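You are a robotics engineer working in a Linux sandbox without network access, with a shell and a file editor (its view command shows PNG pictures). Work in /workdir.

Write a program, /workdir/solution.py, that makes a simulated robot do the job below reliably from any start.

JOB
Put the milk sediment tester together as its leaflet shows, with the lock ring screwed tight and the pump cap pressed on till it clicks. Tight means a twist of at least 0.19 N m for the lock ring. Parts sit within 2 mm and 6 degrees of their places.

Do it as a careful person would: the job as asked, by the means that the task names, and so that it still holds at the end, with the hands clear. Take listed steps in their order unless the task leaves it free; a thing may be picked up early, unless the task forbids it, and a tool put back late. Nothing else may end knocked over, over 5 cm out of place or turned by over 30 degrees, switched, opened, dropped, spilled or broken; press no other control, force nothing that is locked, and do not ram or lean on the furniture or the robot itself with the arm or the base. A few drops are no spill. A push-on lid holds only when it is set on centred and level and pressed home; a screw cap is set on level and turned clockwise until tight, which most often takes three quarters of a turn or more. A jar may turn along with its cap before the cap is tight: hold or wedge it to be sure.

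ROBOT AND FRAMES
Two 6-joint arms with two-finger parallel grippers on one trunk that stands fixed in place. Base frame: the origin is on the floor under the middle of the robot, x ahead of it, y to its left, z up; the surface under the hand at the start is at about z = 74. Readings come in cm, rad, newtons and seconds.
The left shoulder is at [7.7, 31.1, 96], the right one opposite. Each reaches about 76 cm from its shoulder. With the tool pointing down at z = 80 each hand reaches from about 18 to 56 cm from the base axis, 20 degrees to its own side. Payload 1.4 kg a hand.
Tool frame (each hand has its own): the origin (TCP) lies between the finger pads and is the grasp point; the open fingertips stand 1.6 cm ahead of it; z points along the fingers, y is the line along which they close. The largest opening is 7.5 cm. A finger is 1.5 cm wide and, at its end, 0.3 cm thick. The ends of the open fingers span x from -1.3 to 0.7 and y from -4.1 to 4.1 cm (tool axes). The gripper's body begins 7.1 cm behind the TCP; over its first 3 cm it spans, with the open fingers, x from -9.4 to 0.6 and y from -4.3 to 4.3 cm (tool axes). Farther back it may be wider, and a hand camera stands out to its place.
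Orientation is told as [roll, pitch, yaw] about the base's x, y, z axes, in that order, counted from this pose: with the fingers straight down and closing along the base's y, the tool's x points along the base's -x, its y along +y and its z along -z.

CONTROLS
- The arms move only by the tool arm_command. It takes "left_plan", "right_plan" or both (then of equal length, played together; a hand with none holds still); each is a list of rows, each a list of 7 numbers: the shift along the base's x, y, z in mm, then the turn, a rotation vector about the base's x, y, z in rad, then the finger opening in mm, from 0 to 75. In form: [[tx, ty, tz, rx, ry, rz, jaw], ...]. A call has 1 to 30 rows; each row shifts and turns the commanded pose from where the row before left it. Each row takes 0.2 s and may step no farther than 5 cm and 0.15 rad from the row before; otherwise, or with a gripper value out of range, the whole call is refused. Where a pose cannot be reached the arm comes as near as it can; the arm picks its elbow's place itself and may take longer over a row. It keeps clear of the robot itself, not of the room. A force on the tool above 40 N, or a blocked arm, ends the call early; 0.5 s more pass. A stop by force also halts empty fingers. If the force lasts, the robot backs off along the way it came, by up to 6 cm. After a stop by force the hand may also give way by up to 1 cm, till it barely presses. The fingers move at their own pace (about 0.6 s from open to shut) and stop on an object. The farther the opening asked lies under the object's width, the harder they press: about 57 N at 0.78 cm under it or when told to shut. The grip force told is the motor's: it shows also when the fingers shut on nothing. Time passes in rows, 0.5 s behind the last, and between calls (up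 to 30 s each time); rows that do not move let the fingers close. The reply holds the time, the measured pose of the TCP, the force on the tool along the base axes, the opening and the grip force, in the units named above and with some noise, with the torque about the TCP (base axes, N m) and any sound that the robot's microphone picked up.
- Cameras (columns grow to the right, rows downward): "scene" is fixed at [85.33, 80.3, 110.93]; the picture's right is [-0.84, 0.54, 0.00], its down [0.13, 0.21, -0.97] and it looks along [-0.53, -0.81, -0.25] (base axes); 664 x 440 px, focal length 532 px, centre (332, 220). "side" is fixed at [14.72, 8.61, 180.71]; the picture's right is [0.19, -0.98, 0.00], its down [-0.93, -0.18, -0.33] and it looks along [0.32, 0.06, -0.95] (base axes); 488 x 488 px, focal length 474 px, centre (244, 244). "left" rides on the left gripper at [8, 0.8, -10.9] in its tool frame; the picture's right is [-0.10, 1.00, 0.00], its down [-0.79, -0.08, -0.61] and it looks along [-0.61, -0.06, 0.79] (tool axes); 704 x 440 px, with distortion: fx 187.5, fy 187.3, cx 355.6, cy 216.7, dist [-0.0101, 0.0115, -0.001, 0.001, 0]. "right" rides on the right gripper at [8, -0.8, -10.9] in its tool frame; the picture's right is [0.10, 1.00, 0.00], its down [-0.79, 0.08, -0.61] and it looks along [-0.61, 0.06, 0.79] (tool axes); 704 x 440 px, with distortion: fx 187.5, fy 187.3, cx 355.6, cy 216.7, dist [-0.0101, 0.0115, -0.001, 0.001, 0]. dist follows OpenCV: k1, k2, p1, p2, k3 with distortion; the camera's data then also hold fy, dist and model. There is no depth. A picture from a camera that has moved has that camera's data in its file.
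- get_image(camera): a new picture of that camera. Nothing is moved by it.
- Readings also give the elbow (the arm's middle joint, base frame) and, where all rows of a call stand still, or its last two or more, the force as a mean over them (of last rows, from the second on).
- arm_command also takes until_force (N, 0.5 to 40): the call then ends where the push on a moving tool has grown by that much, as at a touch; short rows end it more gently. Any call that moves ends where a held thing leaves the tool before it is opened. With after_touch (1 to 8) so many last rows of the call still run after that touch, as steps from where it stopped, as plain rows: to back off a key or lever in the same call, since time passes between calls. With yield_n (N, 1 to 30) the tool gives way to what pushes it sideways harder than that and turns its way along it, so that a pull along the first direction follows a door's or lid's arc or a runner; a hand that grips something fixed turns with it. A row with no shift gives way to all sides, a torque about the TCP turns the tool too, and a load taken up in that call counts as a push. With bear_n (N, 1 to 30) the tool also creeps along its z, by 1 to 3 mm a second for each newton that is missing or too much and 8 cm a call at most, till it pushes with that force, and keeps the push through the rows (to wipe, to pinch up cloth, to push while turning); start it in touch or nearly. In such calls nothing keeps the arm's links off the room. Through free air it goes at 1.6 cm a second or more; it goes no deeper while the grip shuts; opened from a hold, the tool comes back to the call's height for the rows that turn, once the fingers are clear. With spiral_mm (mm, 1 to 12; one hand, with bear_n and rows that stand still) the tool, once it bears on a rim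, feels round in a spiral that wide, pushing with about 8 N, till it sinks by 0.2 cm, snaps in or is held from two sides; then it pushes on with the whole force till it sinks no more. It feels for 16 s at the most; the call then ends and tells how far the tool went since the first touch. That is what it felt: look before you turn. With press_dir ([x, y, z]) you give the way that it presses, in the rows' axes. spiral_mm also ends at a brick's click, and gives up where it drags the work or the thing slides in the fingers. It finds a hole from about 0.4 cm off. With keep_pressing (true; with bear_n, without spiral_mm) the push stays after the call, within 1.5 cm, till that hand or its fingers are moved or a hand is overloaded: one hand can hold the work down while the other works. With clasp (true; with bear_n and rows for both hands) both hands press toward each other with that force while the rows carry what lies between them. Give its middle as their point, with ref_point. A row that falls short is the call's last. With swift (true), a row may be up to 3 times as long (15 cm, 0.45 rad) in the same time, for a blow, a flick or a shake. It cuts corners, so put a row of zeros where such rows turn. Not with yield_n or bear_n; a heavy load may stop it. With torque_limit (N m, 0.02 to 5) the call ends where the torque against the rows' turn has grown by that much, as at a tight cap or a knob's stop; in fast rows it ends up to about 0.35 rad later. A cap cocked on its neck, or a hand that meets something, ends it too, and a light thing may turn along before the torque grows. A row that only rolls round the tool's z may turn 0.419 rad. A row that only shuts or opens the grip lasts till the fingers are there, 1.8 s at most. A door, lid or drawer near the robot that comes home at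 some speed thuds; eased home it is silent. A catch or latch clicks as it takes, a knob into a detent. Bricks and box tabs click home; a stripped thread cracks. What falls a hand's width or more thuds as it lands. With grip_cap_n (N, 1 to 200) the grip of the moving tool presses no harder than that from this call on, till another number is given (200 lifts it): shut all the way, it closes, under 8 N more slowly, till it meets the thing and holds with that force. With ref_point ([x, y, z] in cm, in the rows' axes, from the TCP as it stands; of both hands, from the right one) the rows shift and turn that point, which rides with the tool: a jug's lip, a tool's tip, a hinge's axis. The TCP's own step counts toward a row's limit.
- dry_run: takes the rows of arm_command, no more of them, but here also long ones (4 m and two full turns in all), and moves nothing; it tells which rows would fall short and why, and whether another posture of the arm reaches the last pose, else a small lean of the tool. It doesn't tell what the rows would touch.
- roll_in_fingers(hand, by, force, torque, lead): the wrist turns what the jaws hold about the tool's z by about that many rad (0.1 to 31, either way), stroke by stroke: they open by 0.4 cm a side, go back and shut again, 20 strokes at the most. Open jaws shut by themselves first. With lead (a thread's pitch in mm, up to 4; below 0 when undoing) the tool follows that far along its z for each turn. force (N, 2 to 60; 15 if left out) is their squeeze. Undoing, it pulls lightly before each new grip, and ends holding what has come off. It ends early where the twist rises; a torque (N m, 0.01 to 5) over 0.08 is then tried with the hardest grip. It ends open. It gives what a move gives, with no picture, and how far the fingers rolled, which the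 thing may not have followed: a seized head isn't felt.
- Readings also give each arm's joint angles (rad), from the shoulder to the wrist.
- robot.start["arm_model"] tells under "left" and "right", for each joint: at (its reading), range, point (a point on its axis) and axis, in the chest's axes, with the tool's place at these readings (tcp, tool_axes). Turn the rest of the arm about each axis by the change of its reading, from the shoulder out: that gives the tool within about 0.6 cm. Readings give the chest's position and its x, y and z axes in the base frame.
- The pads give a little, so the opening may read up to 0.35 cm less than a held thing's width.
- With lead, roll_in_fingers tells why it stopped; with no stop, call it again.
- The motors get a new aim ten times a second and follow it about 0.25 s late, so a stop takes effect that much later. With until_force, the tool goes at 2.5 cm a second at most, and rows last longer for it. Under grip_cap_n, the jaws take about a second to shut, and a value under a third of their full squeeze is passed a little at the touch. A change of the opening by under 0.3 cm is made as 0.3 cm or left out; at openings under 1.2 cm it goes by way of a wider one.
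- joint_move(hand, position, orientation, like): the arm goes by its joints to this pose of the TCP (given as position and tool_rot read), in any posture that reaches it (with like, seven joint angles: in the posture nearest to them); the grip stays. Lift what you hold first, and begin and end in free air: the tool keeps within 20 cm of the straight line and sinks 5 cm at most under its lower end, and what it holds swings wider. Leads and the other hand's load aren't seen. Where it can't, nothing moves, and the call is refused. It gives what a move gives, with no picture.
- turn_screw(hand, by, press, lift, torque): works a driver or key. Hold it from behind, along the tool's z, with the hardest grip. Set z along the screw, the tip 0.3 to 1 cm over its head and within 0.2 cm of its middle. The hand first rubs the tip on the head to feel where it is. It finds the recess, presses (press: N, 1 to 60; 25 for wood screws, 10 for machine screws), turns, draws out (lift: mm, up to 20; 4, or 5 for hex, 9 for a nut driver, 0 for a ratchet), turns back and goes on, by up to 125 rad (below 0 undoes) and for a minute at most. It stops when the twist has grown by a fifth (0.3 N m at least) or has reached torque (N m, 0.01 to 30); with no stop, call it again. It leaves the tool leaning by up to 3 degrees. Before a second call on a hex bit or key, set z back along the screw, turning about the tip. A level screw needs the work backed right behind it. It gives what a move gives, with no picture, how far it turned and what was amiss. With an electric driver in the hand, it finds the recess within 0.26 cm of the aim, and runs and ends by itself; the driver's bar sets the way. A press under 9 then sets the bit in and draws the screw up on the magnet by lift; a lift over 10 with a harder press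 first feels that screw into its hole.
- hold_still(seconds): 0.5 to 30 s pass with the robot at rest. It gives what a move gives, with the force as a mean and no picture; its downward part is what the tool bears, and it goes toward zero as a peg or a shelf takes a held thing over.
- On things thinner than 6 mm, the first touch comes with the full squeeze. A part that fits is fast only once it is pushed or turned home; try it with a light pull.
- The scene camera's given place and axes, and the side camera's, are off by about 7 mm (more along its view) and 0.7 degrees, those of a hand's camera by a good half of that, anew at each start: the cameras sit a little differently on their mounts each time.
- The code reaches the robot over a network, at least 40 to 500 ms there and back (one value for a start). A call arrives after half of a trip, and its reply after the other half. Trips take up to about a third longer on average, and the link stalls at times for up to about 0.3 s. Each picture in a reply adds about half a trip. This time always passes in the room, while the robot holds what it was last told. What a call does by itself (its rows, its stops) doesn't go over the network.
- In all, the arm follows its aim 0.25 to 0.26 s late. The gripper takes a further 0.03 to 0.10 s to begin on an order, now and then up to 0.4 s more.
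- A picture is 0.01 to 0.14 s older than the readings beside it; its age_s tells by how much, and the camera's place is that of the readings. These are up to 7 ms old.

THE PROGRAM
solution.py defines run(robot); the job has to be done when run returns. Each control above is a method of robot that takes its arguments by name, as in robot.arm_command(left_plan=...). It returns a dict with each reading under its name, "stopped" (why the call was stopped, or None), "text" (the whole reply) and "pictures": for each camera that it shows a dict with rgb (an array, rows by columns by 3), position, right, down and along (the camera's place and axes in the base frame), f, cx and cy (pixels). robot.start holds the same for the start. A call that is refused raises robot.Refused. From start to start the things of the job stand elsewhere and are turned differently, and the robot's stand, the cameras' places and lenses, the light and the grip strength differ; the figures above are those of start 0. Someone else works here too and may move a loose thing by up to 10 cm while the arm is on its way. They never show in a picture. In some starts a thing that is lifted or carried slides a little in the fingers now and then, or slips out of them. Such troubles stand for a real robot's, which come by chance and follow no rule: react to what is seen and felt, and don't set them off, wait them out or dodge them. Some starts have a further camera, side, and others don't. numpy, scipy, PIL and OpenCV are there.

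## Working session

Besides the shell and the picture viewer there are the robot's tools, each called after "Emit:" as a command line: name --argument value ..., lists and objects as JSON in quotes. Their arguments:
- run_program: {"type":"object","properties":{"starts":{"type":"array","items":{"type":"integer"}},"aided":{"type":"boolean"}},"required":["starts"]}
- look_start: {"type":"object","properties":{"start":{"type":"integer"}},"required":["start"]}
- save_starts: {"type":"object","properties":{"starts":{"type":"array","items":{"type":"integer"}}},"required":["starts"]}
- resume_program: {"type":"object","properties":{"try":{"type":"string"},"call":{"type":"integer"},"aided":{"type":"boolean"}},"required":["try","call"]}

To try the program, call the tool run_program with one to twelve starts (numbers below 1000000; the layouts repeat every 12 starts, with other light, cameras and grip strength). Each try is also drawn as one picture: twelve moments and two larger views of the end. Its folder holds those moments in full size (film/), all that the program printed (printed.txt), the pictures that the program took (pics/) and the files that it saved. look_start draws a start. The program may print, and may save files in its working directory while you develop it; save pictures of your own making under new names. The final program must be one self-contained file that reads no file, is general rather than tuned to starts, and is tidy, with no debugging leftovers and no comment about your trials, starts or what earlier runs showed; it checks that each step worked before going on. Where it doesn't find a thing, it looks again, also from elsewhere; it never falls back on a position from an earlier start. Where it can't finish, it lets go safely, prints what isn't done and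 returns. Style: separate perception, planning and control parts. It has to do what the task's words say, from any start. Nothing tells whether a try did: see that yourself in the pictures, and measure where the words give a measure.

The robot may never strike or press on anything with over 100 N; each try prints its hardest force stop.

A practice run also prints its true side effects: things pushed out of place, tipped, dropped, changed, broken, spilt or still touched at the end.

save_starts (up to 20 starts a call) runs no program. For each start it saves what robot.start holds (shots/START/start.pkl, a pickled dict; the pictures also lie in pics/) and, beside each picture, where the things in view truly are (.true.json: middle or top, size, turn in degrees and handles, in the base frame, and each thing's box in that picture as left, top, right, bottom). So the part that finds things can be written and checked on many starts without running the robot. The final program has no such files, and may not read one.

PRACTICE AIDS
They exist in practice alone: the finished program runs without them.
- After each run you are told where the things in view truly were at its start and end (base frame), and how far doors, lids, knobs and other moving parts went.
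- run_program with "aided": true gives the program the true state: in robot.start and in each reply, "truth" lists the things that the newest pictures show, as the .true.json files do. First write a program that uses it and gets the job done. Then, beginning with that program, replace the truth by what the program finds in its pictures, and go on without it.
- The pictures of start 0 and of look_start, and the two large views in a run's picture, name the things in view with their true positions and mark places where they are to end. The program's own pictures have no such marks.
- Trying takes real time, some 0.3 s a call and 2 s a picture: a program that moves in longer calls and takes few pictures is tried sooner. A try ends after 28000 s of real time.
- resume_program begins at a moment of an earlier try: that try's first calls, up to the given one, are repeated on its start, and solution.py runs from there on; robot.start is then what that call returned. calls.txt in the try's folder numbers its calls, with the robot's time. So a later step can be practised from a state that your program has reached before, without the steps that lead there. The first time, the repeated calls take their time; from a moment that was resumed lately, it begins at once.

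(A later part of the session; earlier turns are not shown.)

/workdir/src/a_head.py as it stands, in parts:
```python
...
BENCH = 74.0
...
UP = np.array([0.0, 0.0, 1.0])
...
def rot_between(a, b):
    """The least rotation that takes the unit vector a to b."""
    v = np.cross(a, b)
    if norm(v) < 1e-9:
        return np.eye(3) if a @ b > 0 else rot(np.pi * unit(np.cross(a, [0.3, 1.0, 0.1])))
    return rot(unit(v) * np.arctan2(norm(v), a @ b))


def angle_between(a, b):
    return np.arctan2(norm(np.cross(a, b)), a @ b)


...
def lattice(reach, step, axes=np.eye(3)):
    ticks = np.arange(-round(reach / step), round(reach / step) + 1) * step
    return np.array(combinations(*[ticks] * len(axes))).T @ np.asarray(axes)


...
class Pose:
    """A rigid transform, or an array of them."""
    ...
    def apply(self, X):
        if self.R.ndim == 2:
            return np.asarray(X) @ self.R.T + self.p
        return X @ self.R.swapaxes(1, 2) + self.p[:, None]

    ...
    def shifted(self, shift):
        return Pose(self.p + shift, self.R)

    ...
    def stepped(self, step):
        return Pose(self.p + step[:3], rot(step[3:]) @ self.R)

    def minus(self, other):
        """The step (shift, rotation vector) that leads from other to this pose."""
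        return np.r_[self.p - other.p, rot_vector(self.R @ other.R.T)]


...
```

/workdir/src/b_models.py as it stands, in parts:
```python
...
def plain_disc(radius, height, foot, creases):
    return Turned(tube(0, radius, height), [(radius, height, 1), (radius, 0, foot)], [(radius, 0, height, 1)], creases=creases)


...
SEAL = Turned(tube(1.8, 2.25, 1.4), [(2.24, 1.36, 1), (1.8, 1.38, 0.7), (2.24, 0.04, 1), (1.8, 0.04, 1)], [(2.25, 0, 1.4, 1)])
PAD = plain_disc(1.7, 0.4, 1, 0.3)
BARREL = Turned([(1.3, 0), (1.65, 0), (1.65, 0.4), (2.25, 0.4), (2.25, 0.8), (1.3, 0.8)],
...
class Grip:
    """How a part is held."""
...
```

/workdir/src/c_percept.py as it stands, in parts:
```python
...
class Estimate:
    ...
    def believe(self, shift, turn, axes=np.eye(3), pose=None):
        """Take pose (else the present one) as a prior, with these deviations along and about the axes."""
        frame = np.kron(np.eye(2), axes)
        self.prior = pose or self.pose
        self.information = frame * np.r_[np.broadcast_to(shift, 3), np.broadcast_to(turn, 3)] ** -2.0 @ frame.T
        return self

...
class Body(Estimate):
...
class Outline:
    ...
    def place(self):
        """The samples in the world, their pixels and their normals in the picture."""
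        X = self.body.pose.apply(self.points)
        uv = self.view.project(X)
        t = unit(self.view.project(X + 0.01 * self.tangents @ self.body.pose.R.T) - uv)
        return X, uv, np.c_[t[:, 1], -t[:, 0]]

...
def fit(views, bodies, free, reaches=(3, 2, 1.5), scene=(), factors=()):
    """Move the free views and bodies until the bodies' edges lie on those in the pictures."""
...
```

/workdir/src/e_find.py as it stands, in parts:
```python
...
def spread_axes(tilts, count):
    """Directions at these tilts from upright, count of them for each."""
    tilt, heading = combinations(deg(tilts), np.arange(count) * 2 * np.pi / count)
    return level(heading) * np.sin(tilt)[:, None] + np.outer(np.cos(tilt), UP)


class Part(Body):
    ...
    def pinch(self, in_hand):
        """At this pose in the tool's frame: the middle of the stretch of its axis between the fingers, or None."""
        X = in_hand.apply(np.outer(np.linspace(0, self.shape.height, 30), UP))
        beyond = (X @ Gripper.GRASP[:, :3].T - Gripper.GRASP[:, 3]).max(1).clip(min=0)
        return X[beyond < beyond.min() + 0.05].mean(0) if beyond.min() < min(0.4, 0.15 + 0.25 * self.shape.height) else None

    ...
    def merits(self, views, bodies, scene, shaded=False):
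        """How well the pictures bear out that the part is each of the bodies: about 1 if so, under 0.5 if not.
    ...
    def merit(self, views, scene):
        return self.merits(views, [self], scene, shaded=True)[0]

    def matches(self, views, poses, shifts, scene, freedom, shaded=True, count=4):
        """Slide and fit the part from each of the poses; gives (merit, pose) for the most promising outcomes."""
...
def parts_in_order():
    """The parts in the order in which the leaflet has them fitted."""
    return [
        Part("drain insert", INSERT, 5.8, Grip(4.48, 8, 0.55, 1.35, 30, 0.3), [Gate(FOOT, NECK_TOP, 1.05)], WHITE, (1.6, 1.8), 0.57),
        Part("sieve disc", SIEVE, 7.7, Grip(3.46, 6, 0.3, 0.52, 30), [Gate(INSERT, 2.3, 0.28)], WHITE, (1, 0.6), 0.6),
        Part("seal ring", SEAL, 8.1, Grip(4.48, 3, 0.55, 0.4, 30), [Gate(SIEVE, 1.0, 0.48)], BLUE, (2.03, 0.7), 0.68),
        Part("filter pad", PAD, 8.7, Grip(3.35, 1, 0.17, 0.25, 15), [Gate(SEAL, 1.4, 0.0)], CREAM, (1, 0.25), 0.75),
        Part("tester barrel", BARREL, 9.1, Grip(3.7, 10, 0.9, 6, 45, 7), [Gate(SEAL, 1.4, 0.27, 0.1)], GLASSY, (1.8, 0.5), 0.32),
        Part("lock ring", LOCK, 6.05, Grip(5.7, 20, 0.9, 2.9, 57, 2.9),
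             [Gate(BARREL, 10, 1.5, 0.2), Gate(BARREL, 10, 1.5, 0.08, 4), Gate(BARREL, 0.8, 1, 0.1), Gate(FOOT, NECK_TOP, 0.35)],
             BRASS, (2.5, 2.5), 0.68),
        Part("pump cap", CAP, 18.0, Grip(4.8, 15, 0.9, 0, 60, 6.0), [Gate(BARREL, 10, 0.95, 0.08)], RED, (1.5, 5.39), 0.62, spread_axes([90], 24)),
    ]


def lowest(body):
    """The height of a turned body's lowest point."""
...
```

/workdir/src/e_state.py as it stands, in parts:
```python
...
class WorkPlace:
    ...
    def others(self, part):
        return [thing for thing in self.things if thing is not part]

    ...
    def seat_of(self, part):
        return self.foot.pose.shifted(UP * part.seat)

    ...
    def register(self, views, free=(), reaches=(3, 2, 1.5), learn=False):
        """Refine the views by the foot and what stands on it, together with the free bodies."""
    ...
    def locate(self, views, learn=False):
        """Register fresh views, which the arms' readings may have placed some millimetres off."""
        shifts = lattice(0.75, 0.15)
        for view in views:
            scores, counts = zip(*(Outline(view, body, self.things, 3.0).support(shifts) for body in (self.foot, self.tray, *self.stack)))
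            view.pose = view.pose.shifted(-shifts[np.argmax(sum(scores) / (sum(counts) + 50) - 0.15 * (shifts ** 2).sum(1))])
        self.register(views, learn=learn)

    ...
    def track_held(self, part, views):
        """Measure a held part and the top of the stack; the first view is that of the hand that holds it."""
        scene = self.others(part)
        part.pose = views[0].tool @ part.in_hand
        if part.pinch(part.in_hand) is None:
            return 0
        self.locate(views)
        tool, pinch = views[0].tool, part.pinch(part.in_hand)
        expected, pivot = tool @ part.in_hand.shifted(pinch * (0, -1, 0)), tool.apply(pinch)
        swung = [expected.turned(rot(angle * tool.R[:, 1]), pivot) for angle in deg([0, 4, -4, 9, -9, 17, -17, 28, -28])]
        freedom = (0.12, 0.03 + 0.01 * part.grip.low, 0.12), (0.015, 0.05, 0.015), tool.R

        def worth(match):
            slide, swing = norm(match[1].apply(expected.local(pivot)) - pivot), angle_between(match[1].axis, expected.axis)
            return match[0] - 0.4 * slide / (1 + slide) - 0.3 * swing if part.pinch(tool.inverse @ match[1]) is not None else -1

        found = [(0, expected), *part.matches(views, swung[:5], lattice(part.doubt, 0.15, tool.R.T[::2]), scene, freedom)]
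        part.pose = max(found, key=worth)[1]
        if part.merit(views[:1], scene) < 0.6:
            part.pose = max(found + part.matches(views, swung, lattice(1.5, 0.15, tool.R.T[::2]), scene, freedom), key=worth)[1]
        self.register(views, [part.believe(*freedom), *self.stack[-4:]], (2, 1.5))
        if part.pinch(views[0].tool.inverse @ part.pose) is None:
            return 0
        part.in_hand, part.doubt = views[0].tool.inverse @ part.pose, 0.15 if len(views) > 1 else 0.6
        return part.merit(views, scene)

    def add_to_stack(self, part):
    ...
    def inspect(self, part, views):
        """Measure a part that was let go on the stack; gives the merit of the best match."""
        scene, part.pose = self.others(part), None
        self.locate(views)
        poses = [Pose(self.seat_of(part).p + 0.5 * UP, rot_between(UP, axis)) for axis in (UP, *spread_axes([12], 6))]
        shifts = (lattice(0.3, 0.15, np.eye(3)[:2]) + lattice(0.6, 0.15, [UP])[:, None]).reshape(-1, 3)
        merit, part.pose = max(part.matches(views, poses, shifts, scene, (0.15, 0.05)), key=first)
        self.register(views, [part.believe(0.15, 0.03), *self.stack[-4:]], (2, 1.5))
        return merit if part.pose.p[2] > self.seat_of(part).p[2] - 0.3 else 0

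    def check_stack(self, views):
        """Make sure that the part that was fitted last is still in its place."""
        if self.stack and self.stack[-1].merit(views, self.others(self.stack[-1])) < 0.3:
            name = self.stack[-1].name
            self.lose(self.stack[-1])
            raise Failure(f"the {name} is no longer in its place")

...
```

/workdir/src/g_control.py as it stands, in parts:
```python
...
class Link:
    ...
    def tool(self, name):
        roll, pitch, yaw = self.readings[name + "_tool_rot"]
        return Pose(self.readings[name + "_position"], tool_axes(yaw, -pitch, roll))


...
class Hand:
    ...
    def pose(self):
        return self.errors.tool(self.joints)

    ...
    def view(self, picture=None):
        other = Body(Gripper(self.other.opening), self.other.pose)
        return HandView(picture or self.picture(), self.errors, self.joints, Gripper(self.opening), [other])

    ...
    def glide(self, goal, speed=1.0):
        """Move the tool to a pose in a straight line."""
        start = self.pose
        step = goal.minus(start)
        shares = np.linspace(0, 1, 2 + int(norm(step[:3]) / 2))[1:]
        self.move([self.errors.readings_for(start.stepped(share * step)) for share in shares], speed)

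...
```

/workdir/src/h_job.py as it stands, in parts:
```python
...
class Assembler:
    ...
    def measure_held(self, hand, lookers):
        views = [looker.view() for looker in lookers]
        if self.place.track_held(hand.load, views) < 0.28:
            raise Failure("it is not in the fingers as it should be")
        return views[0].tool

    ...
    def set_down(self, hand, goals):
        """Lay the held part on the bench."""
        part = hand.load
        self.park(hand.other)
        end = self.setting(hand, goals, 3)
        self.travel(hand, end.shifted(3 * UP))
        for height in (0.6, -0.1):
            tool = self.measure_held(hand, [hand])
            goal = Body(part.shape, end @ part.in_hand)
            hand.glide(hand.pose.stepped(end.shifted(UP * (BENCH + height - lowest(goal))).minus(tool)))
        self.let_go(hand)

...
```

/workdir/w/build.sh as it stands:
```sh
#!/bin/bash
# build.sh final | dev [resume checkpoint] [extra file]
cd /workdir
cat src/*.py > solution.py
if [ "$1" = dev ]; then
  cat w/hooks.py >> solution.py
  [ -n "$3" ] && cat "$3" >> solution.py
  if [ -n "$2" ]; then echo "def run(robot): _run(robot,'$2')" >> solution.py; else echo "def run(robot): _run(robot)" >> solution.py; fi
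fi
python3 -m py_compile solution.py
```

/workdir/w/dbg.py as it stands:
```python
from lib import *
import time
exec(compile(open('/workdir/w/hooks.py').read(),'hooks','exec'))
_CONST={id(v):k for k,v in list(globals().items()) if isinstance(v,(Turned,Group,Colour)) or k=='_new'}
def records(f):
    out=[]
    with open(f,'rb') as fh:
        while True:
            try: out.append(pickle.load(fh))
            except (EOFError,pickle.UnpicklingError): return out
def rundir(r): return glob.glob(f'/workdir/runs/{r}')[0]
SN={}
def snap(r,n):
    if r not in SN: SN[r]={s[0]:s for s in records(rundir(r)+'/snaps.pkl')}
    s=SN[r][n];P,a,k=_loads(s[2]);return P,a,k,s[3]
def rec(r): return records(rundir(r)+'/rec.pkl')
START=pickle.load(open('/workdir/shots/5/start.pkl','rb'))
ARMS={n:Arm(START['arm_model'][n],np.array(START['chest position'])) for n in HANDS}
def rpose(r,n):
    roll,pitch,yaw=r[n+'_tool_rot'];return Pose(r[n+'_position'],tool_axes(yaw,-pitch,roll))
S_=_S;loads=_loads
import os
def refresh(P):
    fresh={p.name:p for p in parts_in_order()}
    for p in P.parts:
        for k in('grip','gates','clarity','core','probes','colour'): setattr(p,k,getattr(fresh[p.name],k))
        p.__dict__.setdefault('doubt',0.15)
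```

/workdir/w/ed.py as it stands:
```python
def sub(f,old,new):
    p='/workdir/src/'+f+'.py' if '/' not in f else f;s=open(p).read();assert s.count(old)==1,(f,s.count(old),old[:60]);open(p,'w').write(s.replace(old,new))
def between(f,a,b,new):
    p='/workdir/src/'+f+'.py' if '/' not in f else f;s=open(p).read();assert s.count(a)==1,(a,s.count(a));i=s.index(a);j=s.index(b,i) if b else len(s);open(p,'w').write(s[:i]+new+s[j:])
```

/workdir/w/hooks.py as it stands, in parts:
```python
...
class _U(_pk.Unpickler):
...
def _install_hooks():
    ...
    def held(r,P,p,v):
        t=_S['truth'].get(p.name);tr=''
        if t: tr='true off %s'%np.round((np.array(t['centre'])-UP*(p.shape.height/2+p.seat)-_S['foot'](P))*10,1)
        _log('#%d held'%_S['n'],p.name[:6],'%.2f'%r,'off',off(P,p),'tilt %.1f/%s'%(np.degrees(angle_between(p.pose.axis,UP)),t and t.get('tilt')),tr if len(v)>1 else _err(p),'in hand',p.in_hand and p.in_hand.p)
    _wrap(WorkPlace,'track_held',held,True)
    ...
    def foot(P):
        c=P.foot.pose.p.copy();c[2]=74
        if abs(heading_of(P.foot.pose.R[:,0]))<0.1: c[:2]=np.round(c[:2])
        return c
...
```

View /workdir/w/a.png

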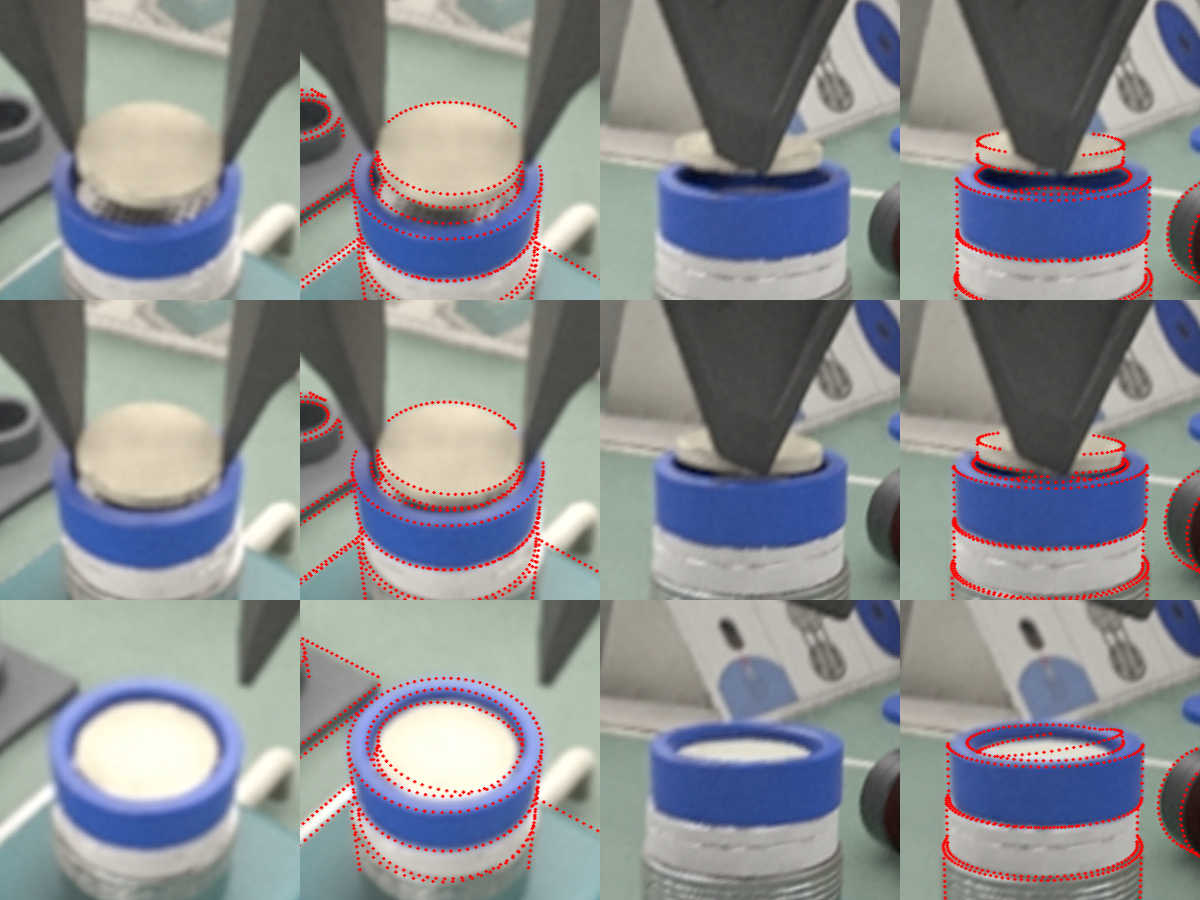

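```bash
cd /workdir/w; export OMP_NUM_THREADS=1 OPENBLAS_NUM_THREADS=1; cat > t48.py <<'EOF'
from dbg import *
# seated hypothesis against the free ones, on all inspect snapshots
for run in sys.argv[1].split(','):
  snap(run,1)
  for n,s in SN[run].items():
    if s[1]!='inspect': continue
    P,a,k,T=snap(run,n);refresh(P);part,views=a[:2];t=T[part.name]
    scene,part.pose=P.others(part),None
    P.locate(views);seat=P.seat_of(part)
    poses=[Pose(seat.p+0.5*UP,rot_between(UP,axis)) for axis in (UP,*spread_axes([12],6))]
    shifts=(lattice(0.3,0.15,np.eye(3)[:2])+lattice(0.6,0.15,[UP])[:,None]).reshape(-1,3)
    m,p=max(part.matches(views,poses,shifts,scene,(0.15,0.05)),key=first)
    b=Body(part.shape,seat);fit(views,[b],[b.believe((.08,.08,.02),.01)],(2,1.5),scene);ms=part.merits(views,[b],scene,True)[0]
    true=np.array(t['centre'])-UP*(part.shape.height/2+part.seat)-np.r_[P.foot.pose.p[:2],BENCH]
    print(run,n,part.name[:5],'free %.2f'%m,((p.p-seat.p)*10).round(1),'%.0f'%np.degrees(angle_between(p.axis,UP)),'| seated %.2f'%ms,((b.pose.p-seat.p)*10).round(1),'%.0f'%np.degrees(angle_between(b.pose.axis,UP)),'| true',(true*10).round(0),t['tilt'])
EOF
python3 t48.py 036_start1,032_start1,032_start4,031_start0,031_start3,031_start4,031_start5,032_start6 > o1.txt &
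cat > t49.py <<'EOF'
from dbg import *
for r in (1.70,1.67,1.64):
  PAD.circles=[(r,.4,1),(r,0,1)];PAD.walls=[(max(r,1.68),0,.4,1)];D=[];M=[]
  for run,ns in (('032_start1',(50,51)),('032_start4',(39,40,42)),('031_start0',(64,65,67)),('031_start3',(120,121,123)),('031_start4',(87,88,90)),('031_start5',(86,87,89)),('036_start1',(34,35,36))):
    prev=None;H=[]
    for n in ns:
        P,a,k,T=snap(run,n);refresh(P);part,views=a[:2]
        if prev: part.in_hand,part.doubt=prev
        M.append(P.track_held(part,views));prev=part.in_hand,part.doubt;H.append(part.in_hand.apply(UP*.2))
    D.append(H[0]-H[-1])
  print(r,np.mean(D,0),np.std(D,0),np.mean(M))
EOF
python3 t49.py; wait; cat o1.txt
```

```text
1.7 [-0.1   0.01  0.15] [0.07 0.02 0.1 ] 0.6438987050400257
1.67 [-0.08  0.01  0.12] [0.06 0.02 0.09] 0.6682615830583586
1.64 [-0.08  0.01  0.13] [0.12 0.02 0.11] 0.591116634224853
036_start1 42 filte free 0.86 [-1.1 -2.3  3.5] 11 | seated 1.03 [ 0.2 -0.5  0. ] 0 | true [ 1. -1.  0.] 0
032_start1 24 drain free 1.22 [-0.3 -0.6  0.2] 1 | seated 1.18 [-0.3 -0.3  0. ] 1 | true [ 0. -0. -0.] 0
032_start1 32 sieve free 0.71 [ 0.  -0.4 -0.2] 1 | seated 0.71 [ 0.  -0.3 -0.2] 0 | true [ 1. -0.  0.] 0
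032_start1 45 seal  free 0.99 [-0.2 -0.2  0.1] 1 | seated 0.99 [-0.2 -0.1  0.1] 1 | true [ 1. -0.  0.] 0
032_start4 17 drain free 1.17 [-0.3 -0.5  0.3] 1 | seated 1.14 [-0.3 -0.2  0.2] 0 | true [-0. -1. -0.] 0
032_start4 26 sieve free 0.76 [-0.8 -1.1  0.7] 1 | seated 0.79 [-0.1 -0.6  0.1] 1 | true [ 1. -1.  0.] 0
032_start4 35 seal  free 0.91 [-0.2 -1.1  0.5] 1 | seated 0.86 [ 0.3 -0.7  0. ] 0 | true [ 1. -1.  0.] 0
032_start4 54 filte free 1.07 [-2.1  0.   0.1] 3 | seated 1.07 [-1.3 -0.8  0.2] 1 | true [-1. -1.  0.] 0
032_start4 74 teste free 0.87 [-0.4 -1.5  0.7] 1 | seated 0.88 [ 0.4 -0.9  0.3] 0 | true [-0. -2.  0.] 0
032_start4 92 lock  free 0.83 [-0.1  1.1  5.3] 0 | seated 0.43 [0.6 0.2 0.1] 1 | true [-0. -1.  6.] 0
031_start0 17 drain free 1.15 [-0.  -0.3 -0.7] 1 | seated 1.14 [ 0.1  0.3 -0.2] 1 | true [ 1.  1. -0.] 0
031_start0 51 sieve free 0.91 [ 0.9 -0.1 -0.1] 0 | seated 0.91 [ 0.7  0.  -0.1] 0 | true [2. 1. 0.] 0
031_start0 59 seal  free 0.99 [-0.1 -0.7 -0.1] 1 | seated 0.99 [-0.  -0.7 -0.1] 1 | true [1. 0. 0.] 0
031_start0 73 filte free 0.97 [-0.3  0.7  1.4] 7 | seated 1.07 [-0.6 -0.2 -0.1] 0 | true [0. 1. 0.] 0
031_start0 89 teste free 0.96 [-0.8 -1.2  0.1] 0 | seated 0.95 [-0.7 -1.1  0.1] 0 | true [-1.  1.  0.] 0
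031_start0 107 lock  free 0.85 [ 0.7 -0.6  5.6] 0 | seated 0.40 [ 0.3  0.1 -0.1] 0 | true [1. 1. 6.] 0
031_start0 116 pump  free 1.03 [ 0.4 -0.7  0.8] 0 | seated 1.03 [ 0.3 -0.7  0.6] 0 | true [1. 1. 0.] 0
031_start3 37 drain free 1.21 [ 1.1 -0.3  0.4] 1 | seated 1.17 [0.6 0.  0.1] 0 | true [ 1. -1. -0.] 0
031_start3 100 sieve free 0.97 [ 0.3 -0.6  0.5] 1 | seated 0.99 [ 0.4 -0.6  0.3] 1 | true [ 0. -1.  0.] 0
031_start3 115 seal  free 0.98 [ 0.8 -0.7  0.3] 0 | seated 0.97 [ 0.5 -0.2  0.3] 1 | true [ 0. -1.  0.] 0
031_start3 125 filte free 1.07 [-1.3 -1.   0.1] 2 | seated 1.08 [-0.8 -1.1  0.1] 0 | true [-2. -1.  0.] 0
031_start3 154 teste free 0.98 [ 0.2 -0.7  0.6] 1 | seated 0.93 [ 0.6 -0.4  0.3] 0 | true [-1. -1.  0.] 0
031_start3 172 lock  free 0.92 [0.7 0.5 5.8] 0 | seated 0.45 [ 0.1 -0.1  0. ] 0 | true [ 0. -1.  6.] 0
031_start3 182 pump  free 1.05 [ 1.9 -0.2  0.7] 1 | seated 0.87 [ 0.6 -0.6  0.1] 1 | true [ 0. -0.  0.] 0
031_start4 39 drain free 1.21 [ 0.2 -1.   0.3] 0 | seated 1.16 [-0.2 -0.2  0.2] 0 | true [-0. -1. -0.] 0
031_start4 52 sieve free 0.80 [0.2 0.3 0.3] 1 | seated 0.79 [0.2 0.3 0.2] 1 | true [-0. -1.  0.] 0
031_start4 82 seal  free 0.99 [-0.4  0.1  0.2] 1 | seated 1.00 [-0.2  0.3 -0. ] 0 | true [-1. -1.  0.] 0
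031_start4 92 filte free 1.03 [-1.2  0.2  0.1] 3 | seated 1.03 [-0.6 -0.4  0.1] 0 | true [-1. -1.  0.] 0
031_start4 100 teste free 1.02 [-1.1 -0.5  1. ] 1 | seated 0.96 [0.1 0.6 0.4] 1 | true [-0.  0.  0.] 0
031_start4 118 lock  free 0.86 [0.5 0.2 5.9] 0 | seated 0.44 [ 0.3  0.1 -0.2] 0 | true [-0. -1.  6.] 0
031_start5 33 drain free 1.16 [1.1 0.3 0.1] 3 | seated 1.15 [-0.2 -0.3 -0.3] 0 | true [ 1. -0. -0.] 0
031_start5 66 sieve free 0.94 [ 1.2 -0.3  0.4] 1 | seated 0.93 [ 1.  -0.2  0.2] 1 | true [ 2. -0.  0.] 0
031_start5 82 seal  free 1.00 [ 1.  -1.  -0.1] 0 | seated 1.00 [ 0.9 -0.7 -0.1] 0 | true [ 2. -1.  0.] 0
031_start5 120 filte free 0.77 [-0.  -1.6  2.6] 11 | seated 1.09 [-0.6 -0.9  0. ] 0 | true [-0. -0.  0.] 0
031_start5 179 teste free 0.98 [-0.4  0.   0.7] 0 | seated 0.97 [-0.2  0.1  0.6] 0 | true [-1.  1.  0.] 0
031_start5 198 lock  free 0.94 [0.5 0.3 5.9] 0 | seated 0.44 [ 0.1  0.3 -0.2] 0 | true [ 1. -0.  6.] 0
031_start5 207 pump  free 1.11 [-0.2 -0.5  0.5] 0 | seated 1.12 [-0.2 -0.5  0.5] 0 | true [-0. -0.  0.] 0
032_start6 31 drain free 1.23 [-0.1 -1.8  0.5] 1 | seated 1.20 [ 0.3 -1.  -0.1] 1 | true [-0. -1. -0.] 0
032_start6 39 sieve free 0.95 [1.2 0.  0.2] 1 | seated 0.95 [ 1.1 -0.1  0.2] 1 | true [ 1. -0.  0.] 0
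032_start6 59 seal  free 0.26 [-3.7 -2.9 -1.2] 13 | seated 0.14 [ 0.4 -0.2 -0.3] 0 | true [ 87.   2. -81.] 0
032_start6 66 seal  free 0.22 [ 2.   1.8 -2. ] 14 | seated 0.14 [ 0.3 -0.2 -0.3] 0 | true [ 94.   2. -81.] 0
032_start6 78 seal  free 0.28 [ 1.4  0.  -0.8] 12 | seated 0.23 [ 0.3  0.2 -0.3] 0 | true [ 96.  -0. -81.] 0
```

```bash
cd /workdir/w; cat > e2.py <<'EOF'
from ed import *
sub('b_models','PAD = plain_disc(1.7, 0.4, 1, 0.3)','PAD = plain_disc(1.675, 0.4, 1, 0.3)')
sub('e_find','Grip(3.35, 1, 0.17','Grip(3.33, 2.5, 0.17')
sub('e_find','min(0.4, 0.15 + 0.25 * self.shape.height)','min(0.4, 0.2 + 0.25 * self.shape.height)')
between('e_state','''        poses = [Pose(self.seat_of(part).p + 0.5 * UP''','''    def check_stack''','''        seat = self.seat_of(part)
        poses = [Pose(seat.p + 0.5 * UP, rot_between(UP, axis)) for axis in (UP, *spread_axes([12], 6))]
        shifts = (lattice(0.3, 0.15, np.eye(3)[:2]) + lattice(0.6, 0.15, [UP])[:, None]).reshape(-1, 3)
        anyhow = max(part.matches(views, poses, shifts, scene, (0.15, 0.05)), key=first)
        seated = part.matches(views, [seat], np.zeros((1, 3)), scene, ((0.08, 0.08, 0.02), 0.01), count=1)[0]
        merit, part.pose = seated if seated[0] > anyhow[0] - 0.08 else anyhow
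        self.register(views, [part.believe(0.08, 0.015), *self.stack[-4:]], (2, 1.5))
        return merit if part.pose.p[2] > seat.p[2] - 0.3 else 0

''')
sub('h_job','''            tool = self.measure_held(hand, [hand])
            goal = Body(part.shape, end @ part.in_hand)
            hand.glide(hand.pose.stepped(end.shifted(UP * (BENCH + height - lowest(goal))).minus(tool)))
''','''            view = hand.view()
            self.place.track_held(part, [view])
            goal = Body(part.shape, end @ part.in_hand)
            hand.glide(hand.pose.stepped(end.shifted(UP * (BENCH + height - lowest(goal))).minus(view.tool)))
''')
sub('e_state','''        if part.pinch(views[0].tool.inverse @ part.pose) is None:
            return 0
        part.in_hand, part.doubt = views[0].tool.inverse @ part.pose, 0.15 if len(views) > 1 else 0.6
        return part.merit(views, scene)
''','''        in_hand, merit = views[0].tool.inverse @ part.pose, part.merit(views, scene)
        if merit < 0.28 or part.pinch(in_hand) is None:
            return False
        part.in_hand, part.doubt = in_hand, 0.15 if len(views) > 1 else 0.6
        return True
''')
sub('e_state','''        if part.pinch(part.in_hand) is None:
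            return 0
''','''        if part.pinch(part.in_hand) is None:
            return False
''')
sub('e_state','''"""Measure a held part and the top of the stack; the first view is that of the hand that holds it."""''','''"""Measure a held part and the top of the stack; tells whether it is there. The first view is the holding hand's."""''')
sub('h_job','if self.place.track_held(hand.load, views) < 0.28:','if not self.place.track_held(hand.load, views):')
sub('/workdir/w/hooks.py',"p.name[:6],'%.2f'%r,'off'","p.name[:6],'%.2f'%(r and p.merit(v,P.others(p))),'off'")
EOF
python3 e2.py; ./build.sh dev
```

```text
(no output)
```

Emit:
run_program --starts '[1,2,4,7]' --aided true

```text
start 1: the program ran to its end; ended at 1587 s after 1043 calls; force stops 0; side effects: none; picture: runs/037_start1/film.png
truly, at the start (base frame, cm): drain insert middle [59.1, -1.9, 75.1], turned -39.0 degrees; sieve disc middle [47.6, 3.7, 76.1], turned -89.0 degrees; seal ring middle [52.9, 21.4, 74.7], turned 105.0 degrees; filter pad middle [43.5, 3.3, 76.4], turned -90.0 degrees; tester barrel middle [49.5, -38.9, 79.0], turned -114.0 degrees; lock ring middle [38.6, -16.5, 76.2], turned 27.0 degrees; pump cap middle [51.9, -27.7, 76.4], turned -38.0 degrees; test sample middle [39.0, 41.0, 78.0], turned -90.0 degrees; test sample middle [39.0, 48.5, 78.0], turned -90.0 degrees; test sample middle [39.0, 33.5, 78.0], turned -90.0 degrees; test sample middle [46.5, 41.0, 78.0], turned -90.0 degrees; test sample middle [46.5, 48.5, 78.0], turned -90.0 degrees; test sample middle [46.5, 33.5, 78.0], turned -90.0 degrees; rubber stopper middle [37.8, -60.5, 75.9], turned -90.0 degrees; rubber stopper middle [37.8, -66.5, 75.9], turned -90.0 degrees; rubber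 stopper middle [43.0, -60.5, 75.9], turned -90.0 degrees
truly, at the end (base frame, cm): drain insert middle [52.0, -10.0, 80.9], turned -19.0 degrees; sieve disc middle [52.1, -10.0, 82.2], turned -56.0 degrees; seal ring middle [52.0, -10.0, 82.8], turned 60.0 degrees; filter pad middle [52.1, -9.9, 82.9], turned -84.0 degrees; tester barrel middle [52.0, -9.9, 88.1], turned -68.0 degrees; lock ring middle [52.0, -10.0, 82.3], turned 25.0 degrees; pump cap middle [52.0, -9.9, 96.0], turned 176.0 degrees; test sample middle [39.0, 33.5, 78.0], turned -90.0 degrees; test sample middle [39.0, 41.0, 78.0], turned -90.0 degrees; test sample middle [46.5, 33.5, 78.0], turned -90.0 degrees; test sample middle [39.0, 48.5, 78.0], turned -90.0 degrees; test sample middle [46.5, 41.0, 78.0], turned -90.0 degrees; test sample middle [46.5, 48.5, 78.0], turned -90.0 degrees; test sample middle [54.0, 33.5, 78.0], turned -90.0 degrees; clamp knob middle [46.0, -52.5, 75.1], turned -90.0 degrees; test sample middle [54.0, 48.5, 78.0], turned -90.0 degrees
[812] pump cap: the lock ring is no longer in its place
[861] pump cap: the lock ring is no longer in its place
[911] pump cap: the lock ring is no longer in its place
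[1043] The tester is assembled.
[1043] TRUE off drai [0 0 0] siev [1 0 0] seal [0 0 0] filt [1 1 0] test [0 1 0] lock [0 0 0] pump [ 0  1 -1]
[1043] END real 791s cpu 168s stack 7

start 2: the program ran to its end; ended at 1858 s after 1039 calls; force stops 0; side effects: none; picture: runs/037_start2/film.png
truly, at the start (base frame, cm): drain insert middle [39.5, 20.2, 75.1], turned 50.0 degrees; sieve disc middle [51.7, 9.2, 76.4], turned -86.0 degrees; seal ring middle [58.5, -15.0, 74.7], turned 59.0 degrees; filter pad middle [43.0, 9.0, 76.4], turned -90.0 degrees; tester barrel middle [40.0, -34.9, 79.0], turned -14.0 degrees; lock ring middle [49.2, -28.5, 76.2], turned -124.0 degrees; pump cap middle [42.0, -12.7, 76.4], turned -128.0 degrees; test sample middle [39.0, 38.5, 78.0], turned -90.0 degrees; test sample middle [39.0, 46.0, 78.0], turned -90.0 degrees; test sample middle [39.0, 53.5, 78.0], turned -90.0 degrees; test sample middle [46.5, 38.5, 78.0], turned -90.0 degrees; test sample middle [46.5, 46.0, 78.0], turned -90.0 degrees; test sample middle [46.5, 53.5, 78.0], turned -90.0 degrees; test sample middle [54.0, 38.5, 78.0], turned -90.0 degrees; test sample middle [54.0, 53.5, 78.0], turned -90.0 degrees; clamp knob middle [46.0, -47.5, 75.1], turned -90.0 degrees
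truly, at the end (base frame, cm): drain insert middle [52.0, -5.1, 80.9], turned -3.0 degrees; sieve disc middle [52.3, -5.4, 82.5], turned -122.0 degrees; seal ring middle [52.3, -5.4, 82.8], turned 29.0 degrees; filter pad middle [52.3, -5.3, 83.2], turned -137.0 degrees; tester barrel middle [40.0, -34.9, 79.0], turned -14.0 degrees; lock ring middle [49.2, -28.5, 76.2], turned -124.0 degrees; pump cap middle [42.0, -12.7, 76.4], turned -128.0 degrees; test sample middle [39.0, 38.5, 78.0], turned -90.0 degrees; test sample middle [39.0, 46.0, 78.0], turned -90.0 degrees; test sample middle [46.5, 38.5, 78.0], turned -90.0 degrees; test sample middle [46.5, 46.0, 78.0], turned -90.0 degrees; test sample middle [39.0, 53.5, 78.0], turned -90.0 degrees; clamp knob middle [46.0, -47.5, 75.1], turned -90.0 degrees; rubber stopper middle [37.8, -55.5, 75.9], turned -90.0 degrees; test sample middle [54.0, 38.5, 78.0], turned -90.0 degrees; test sample middle [46.5, 53.5, 78.0], turned -90.0 degrees
[133] drain insert: something is in the hand's way
[274] sieve disc: the fingers missed it
[475] sieve disc: it does not go in
[704] filter pad: it does not sit properly
[721] filter pad: something is in the hand's way
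[737] filter pad: the fingers missed it
[765] filter pad: something is in the hand's way
[776] filter pad: it lies otherwise than it seemed
[780] filter pad: it lies otherwise than it seemed
[818] filter pad: the fingers missed it
[855] filter pad: the fingers missed it
[878] filter pad: it is no longer where it was seen
[925] filter pad: the fingers missed it
[980] filter pad: the fingers missed it
[1009] filter pad: the fingers missed it
[1038] filter pad: something is in the hand's way
[1039] Not done: filter pad, tester barrel, lock ring, pump cap
[1039] TRUE off drai [ 0 -1  0] siev [ 3 -4  3] seal [ 3 -4  0] filt [ 3 -3  3] test [-120 -299  -91] lock [ -28 -235  -61] pump [-100  -77 -197]
[1039] END real 827s cpu 245s stack 3

start 4: the program ran to its end; ended at 479 s after 332 calls; force stops 0; side effects: sed seal is still touched; picture: runs/037_start4/film.png
truly, at the start (base frame, cm): drain insert middle [47.5, 17.7, 75.1], turned 166.0 degrees; sieve disc middle [50.2, 4.2, 76.7], turned -97.0 degrees; seal ring middle [41.1, -5.5, 74.7], turned -24.0 degrees; filter pad middle [43.0, 4.0, 76.4], turned -90.0 degrees; tester barrel middle [43.6, -15.8, 79.0], turned 2.0 degrees; lock ring middle [49.7, -35.6, 76.2], turned -146.0 degrees; pump cap middle [62.6, -6.9, 76.4], turned 169.0 degrees; test sample middle [39.0, 41.0, 78.0], turned -90.0 degrees; test sample middle [39.0, 48.5, 78.0], turned -90.0 degrees; test sample middle [39.0, 33.5, 78.0], turned -90.0 degrees; test sample middle [46.5, 41.0, 78.0], turned -90.0 degrees; test sample middle [46.5, 48.5, 78.0], turned -90.0 degrees; test sample middle [46.5, 33.5, 78.0], turned -90.0 degrees; test sample middle [54.0, 48.5, 78.0], turned -90.0 degrees; test sample middle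 [54.0, 33.5, 78.0], turned -90.0 degrees; test sample middle [61.5, 41.0, 78.0], turned -90.0 degrees
truly, at the end (base frame, cm): drain insert middle [52.1, -10.0, 80.9], turned 137.0 degrees; sieve disc middle [52.1, -10.0, 82.2], turned -98.0 degrees; seal ring middle [29.0, -33.0, 97.2], turned -53.0 degrees; filter pad middle [43.0, 4.0, 76.4], turned -90.0 degrees; tester barrel middle [43.6, -15.8, 79.0], turned 2.0 degrees; lock ring middle [49.7, -35.6, 76.2], turned -146.0 degrees; pump cap middle [62.6, -6.9, 76.4], turned 169.0 degrees; test sample middle [39.0, 33.5, 78.0], turned -90.0 degrees; test sample middle [39.0, 41.0, 78.0], turned -90.0 degrees; test sample middle [46.5, 33.5, 78.0], turned -90.0 degrees; test sample middle [39.0, 48.5, 78.0], turned -90.0 degrees; test sample middle [46.5, 41.0, 78.0], turned -90.0 degrees; test sample middle [46.5, 48.5, 78.0], turned -90.0 degrees; test sample middle [54.0, 33.5, 78.0], turned -90.0 degrees; clamp knob middle [46.0, -52.5, 75.1], turned -90.0 degrees; test sample middle [54.0, 48.5, 78.0], turned -90.0 degrees
[310] seal ring: something is in the hand's way
[312] seal ring: it can't be set down as it is held
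[313] seal ring: it can't be set down as it is held
[314] seal ring: it can't be set down as it is held
[315] seal ring: it can't be set down as it is held
[316] seal ring: it can't be set down as it is held
[317] seal ring: it can't be set down as it is held
[318] seal ring: it can't be set down as it is held
[319] seal ring: it can't be set down as it is held
[320] seal ring: it can't be set down as it is held
[321] seal ring: it can't be set down as it is held
[322] seal ring: it can't be set down as it is held
[323] seal ring: it can't be set down as it is held
[324] seal ring: it can't be set down as it is held
[325] seal ring: it can't be set down as it is held
[326] seal ring: it can't be set down as it is held
[327] seal ring: it can't be set down as it is held
[328] seal ring: it can't be set down as it is held
[329] seal ring: it can't be set down as it is held
[330] seal ring: it can't be set down as it is held
[331] while withdrawing: it can't be set down as it is held
[332] Not done: seal ring, filter pad, tester barrel, lock ring, pump cap
[332] TRUE off drai [1 0 0] siev [1 0 0] seal [-230 -230  144] filt [-90 140 -65] test [-84 -58 -91] lock [ -23 -256  -61] pump [ 106   31 -197]
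[332] END real 265s cpu 61s stack 2

start 7: the program ran to its end; ended at 1671 s after 1055 calls; force stops 0; side effects: none; picture: runs/037_start7/film.png
truly, at the start (base frame, cm): drain insert middle [54.2, 19.1, 75.1], turned -3.0 degrees; sieve disc middle [50.7, 4.2, 76.7], turned -88.0 degrees; seal ring middle [40.9, -7.3, 74.7], turned -163.0 degrees; filter pad middle [43.0, 4.0, 76.4], turned -90.0 degrees; tester barrel middle [36.4, -18.1, 79.0], turned 41.0 degrees; lock ring middle [62.0, -4.0, 76.2], turned 150.0 degrees; pump cap middle [52.3, -30.8, 76.4], turned 1.0 degrees; test sample middle [39.0, 41.0, 78.0], turned -90.0 degrees; test sample middle [39.0, 48.5, 78.0], turned -90.0 degrees; test sample middle [39.0, 33.5, 78.0], turned -90.0 degrees; test sample middle [46.5, 41.0, 78.0], turned -90.0 degrees; test sample middle [46.5, 48.5, 78.0], turned -90.0 degrees; test sample middle [46.5, 33.5, 78.0], turned -90.0 degrees; test sample middle [54.0, 48.5, 78.0], turned -90.0 degrees; test sample middle [54.0, 33.5, 78.0], turned -90.0 degrees; test sample middle [61.5, 41.0, 78.0], turned -90.0 degrees
truly, at the end (base frame, cm): drain insert middle [52.0, -10.0, 80.9], turned 16.0 degrees; sieve disc middle [51.9, -10.1, 82.2], turned -89.0 degrees; seal ring middle [52.0, -10.1, 82.8], turned 173.0 degrees; filter pad middle [52.0, -10.1, 82.9], turned -93.0 degrees; tester barrel middle [52.0, -10.0, 88.1], turned 53.0 degrees; lock ring middle [52.0, -10.0, 82.3], turned 160.0 degrees; pump cap middle [52.0, -10.0, 96.0], turned -159.0 degrees; test sample middle [39.0, 33.5, 78.0], turned -90.0 degrees; test sample middle [39.0, 41.0, 78.0], turned -90.0 degrees; test sample middle [46.5, 33.5, 78.0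], turned -90.0 degrees; test sample middle [39.0, 48.5, 78.0], turned -90.0 degrees; test sample middle [46.5, 41.0, 78.0], turned -90.0 degrees; test sample middle [46.5, 48.5, 78.0], turned -90.0 degrees; test sample middle [54.0, 33.5, 78.0], turned -90.0 degrees; clamp knob middle [46.0, -52.5, 75.1], turned -90.0 degrees; test sample middle [54.0, 48.5, 78.0], turned -90.0 degrees
[239] seal ring: it is off centre
[1055] The tester is assembled.
[1055] TRUE off drai [0 0 0] siev [-1 -1  0] seal [ 0 -1  0] filt [ 0 -1  0] test [0 0 0] lock [0 0 0] pump [ 0  0 -1]
[1055] END real 825s cpu 172s stack 7
```

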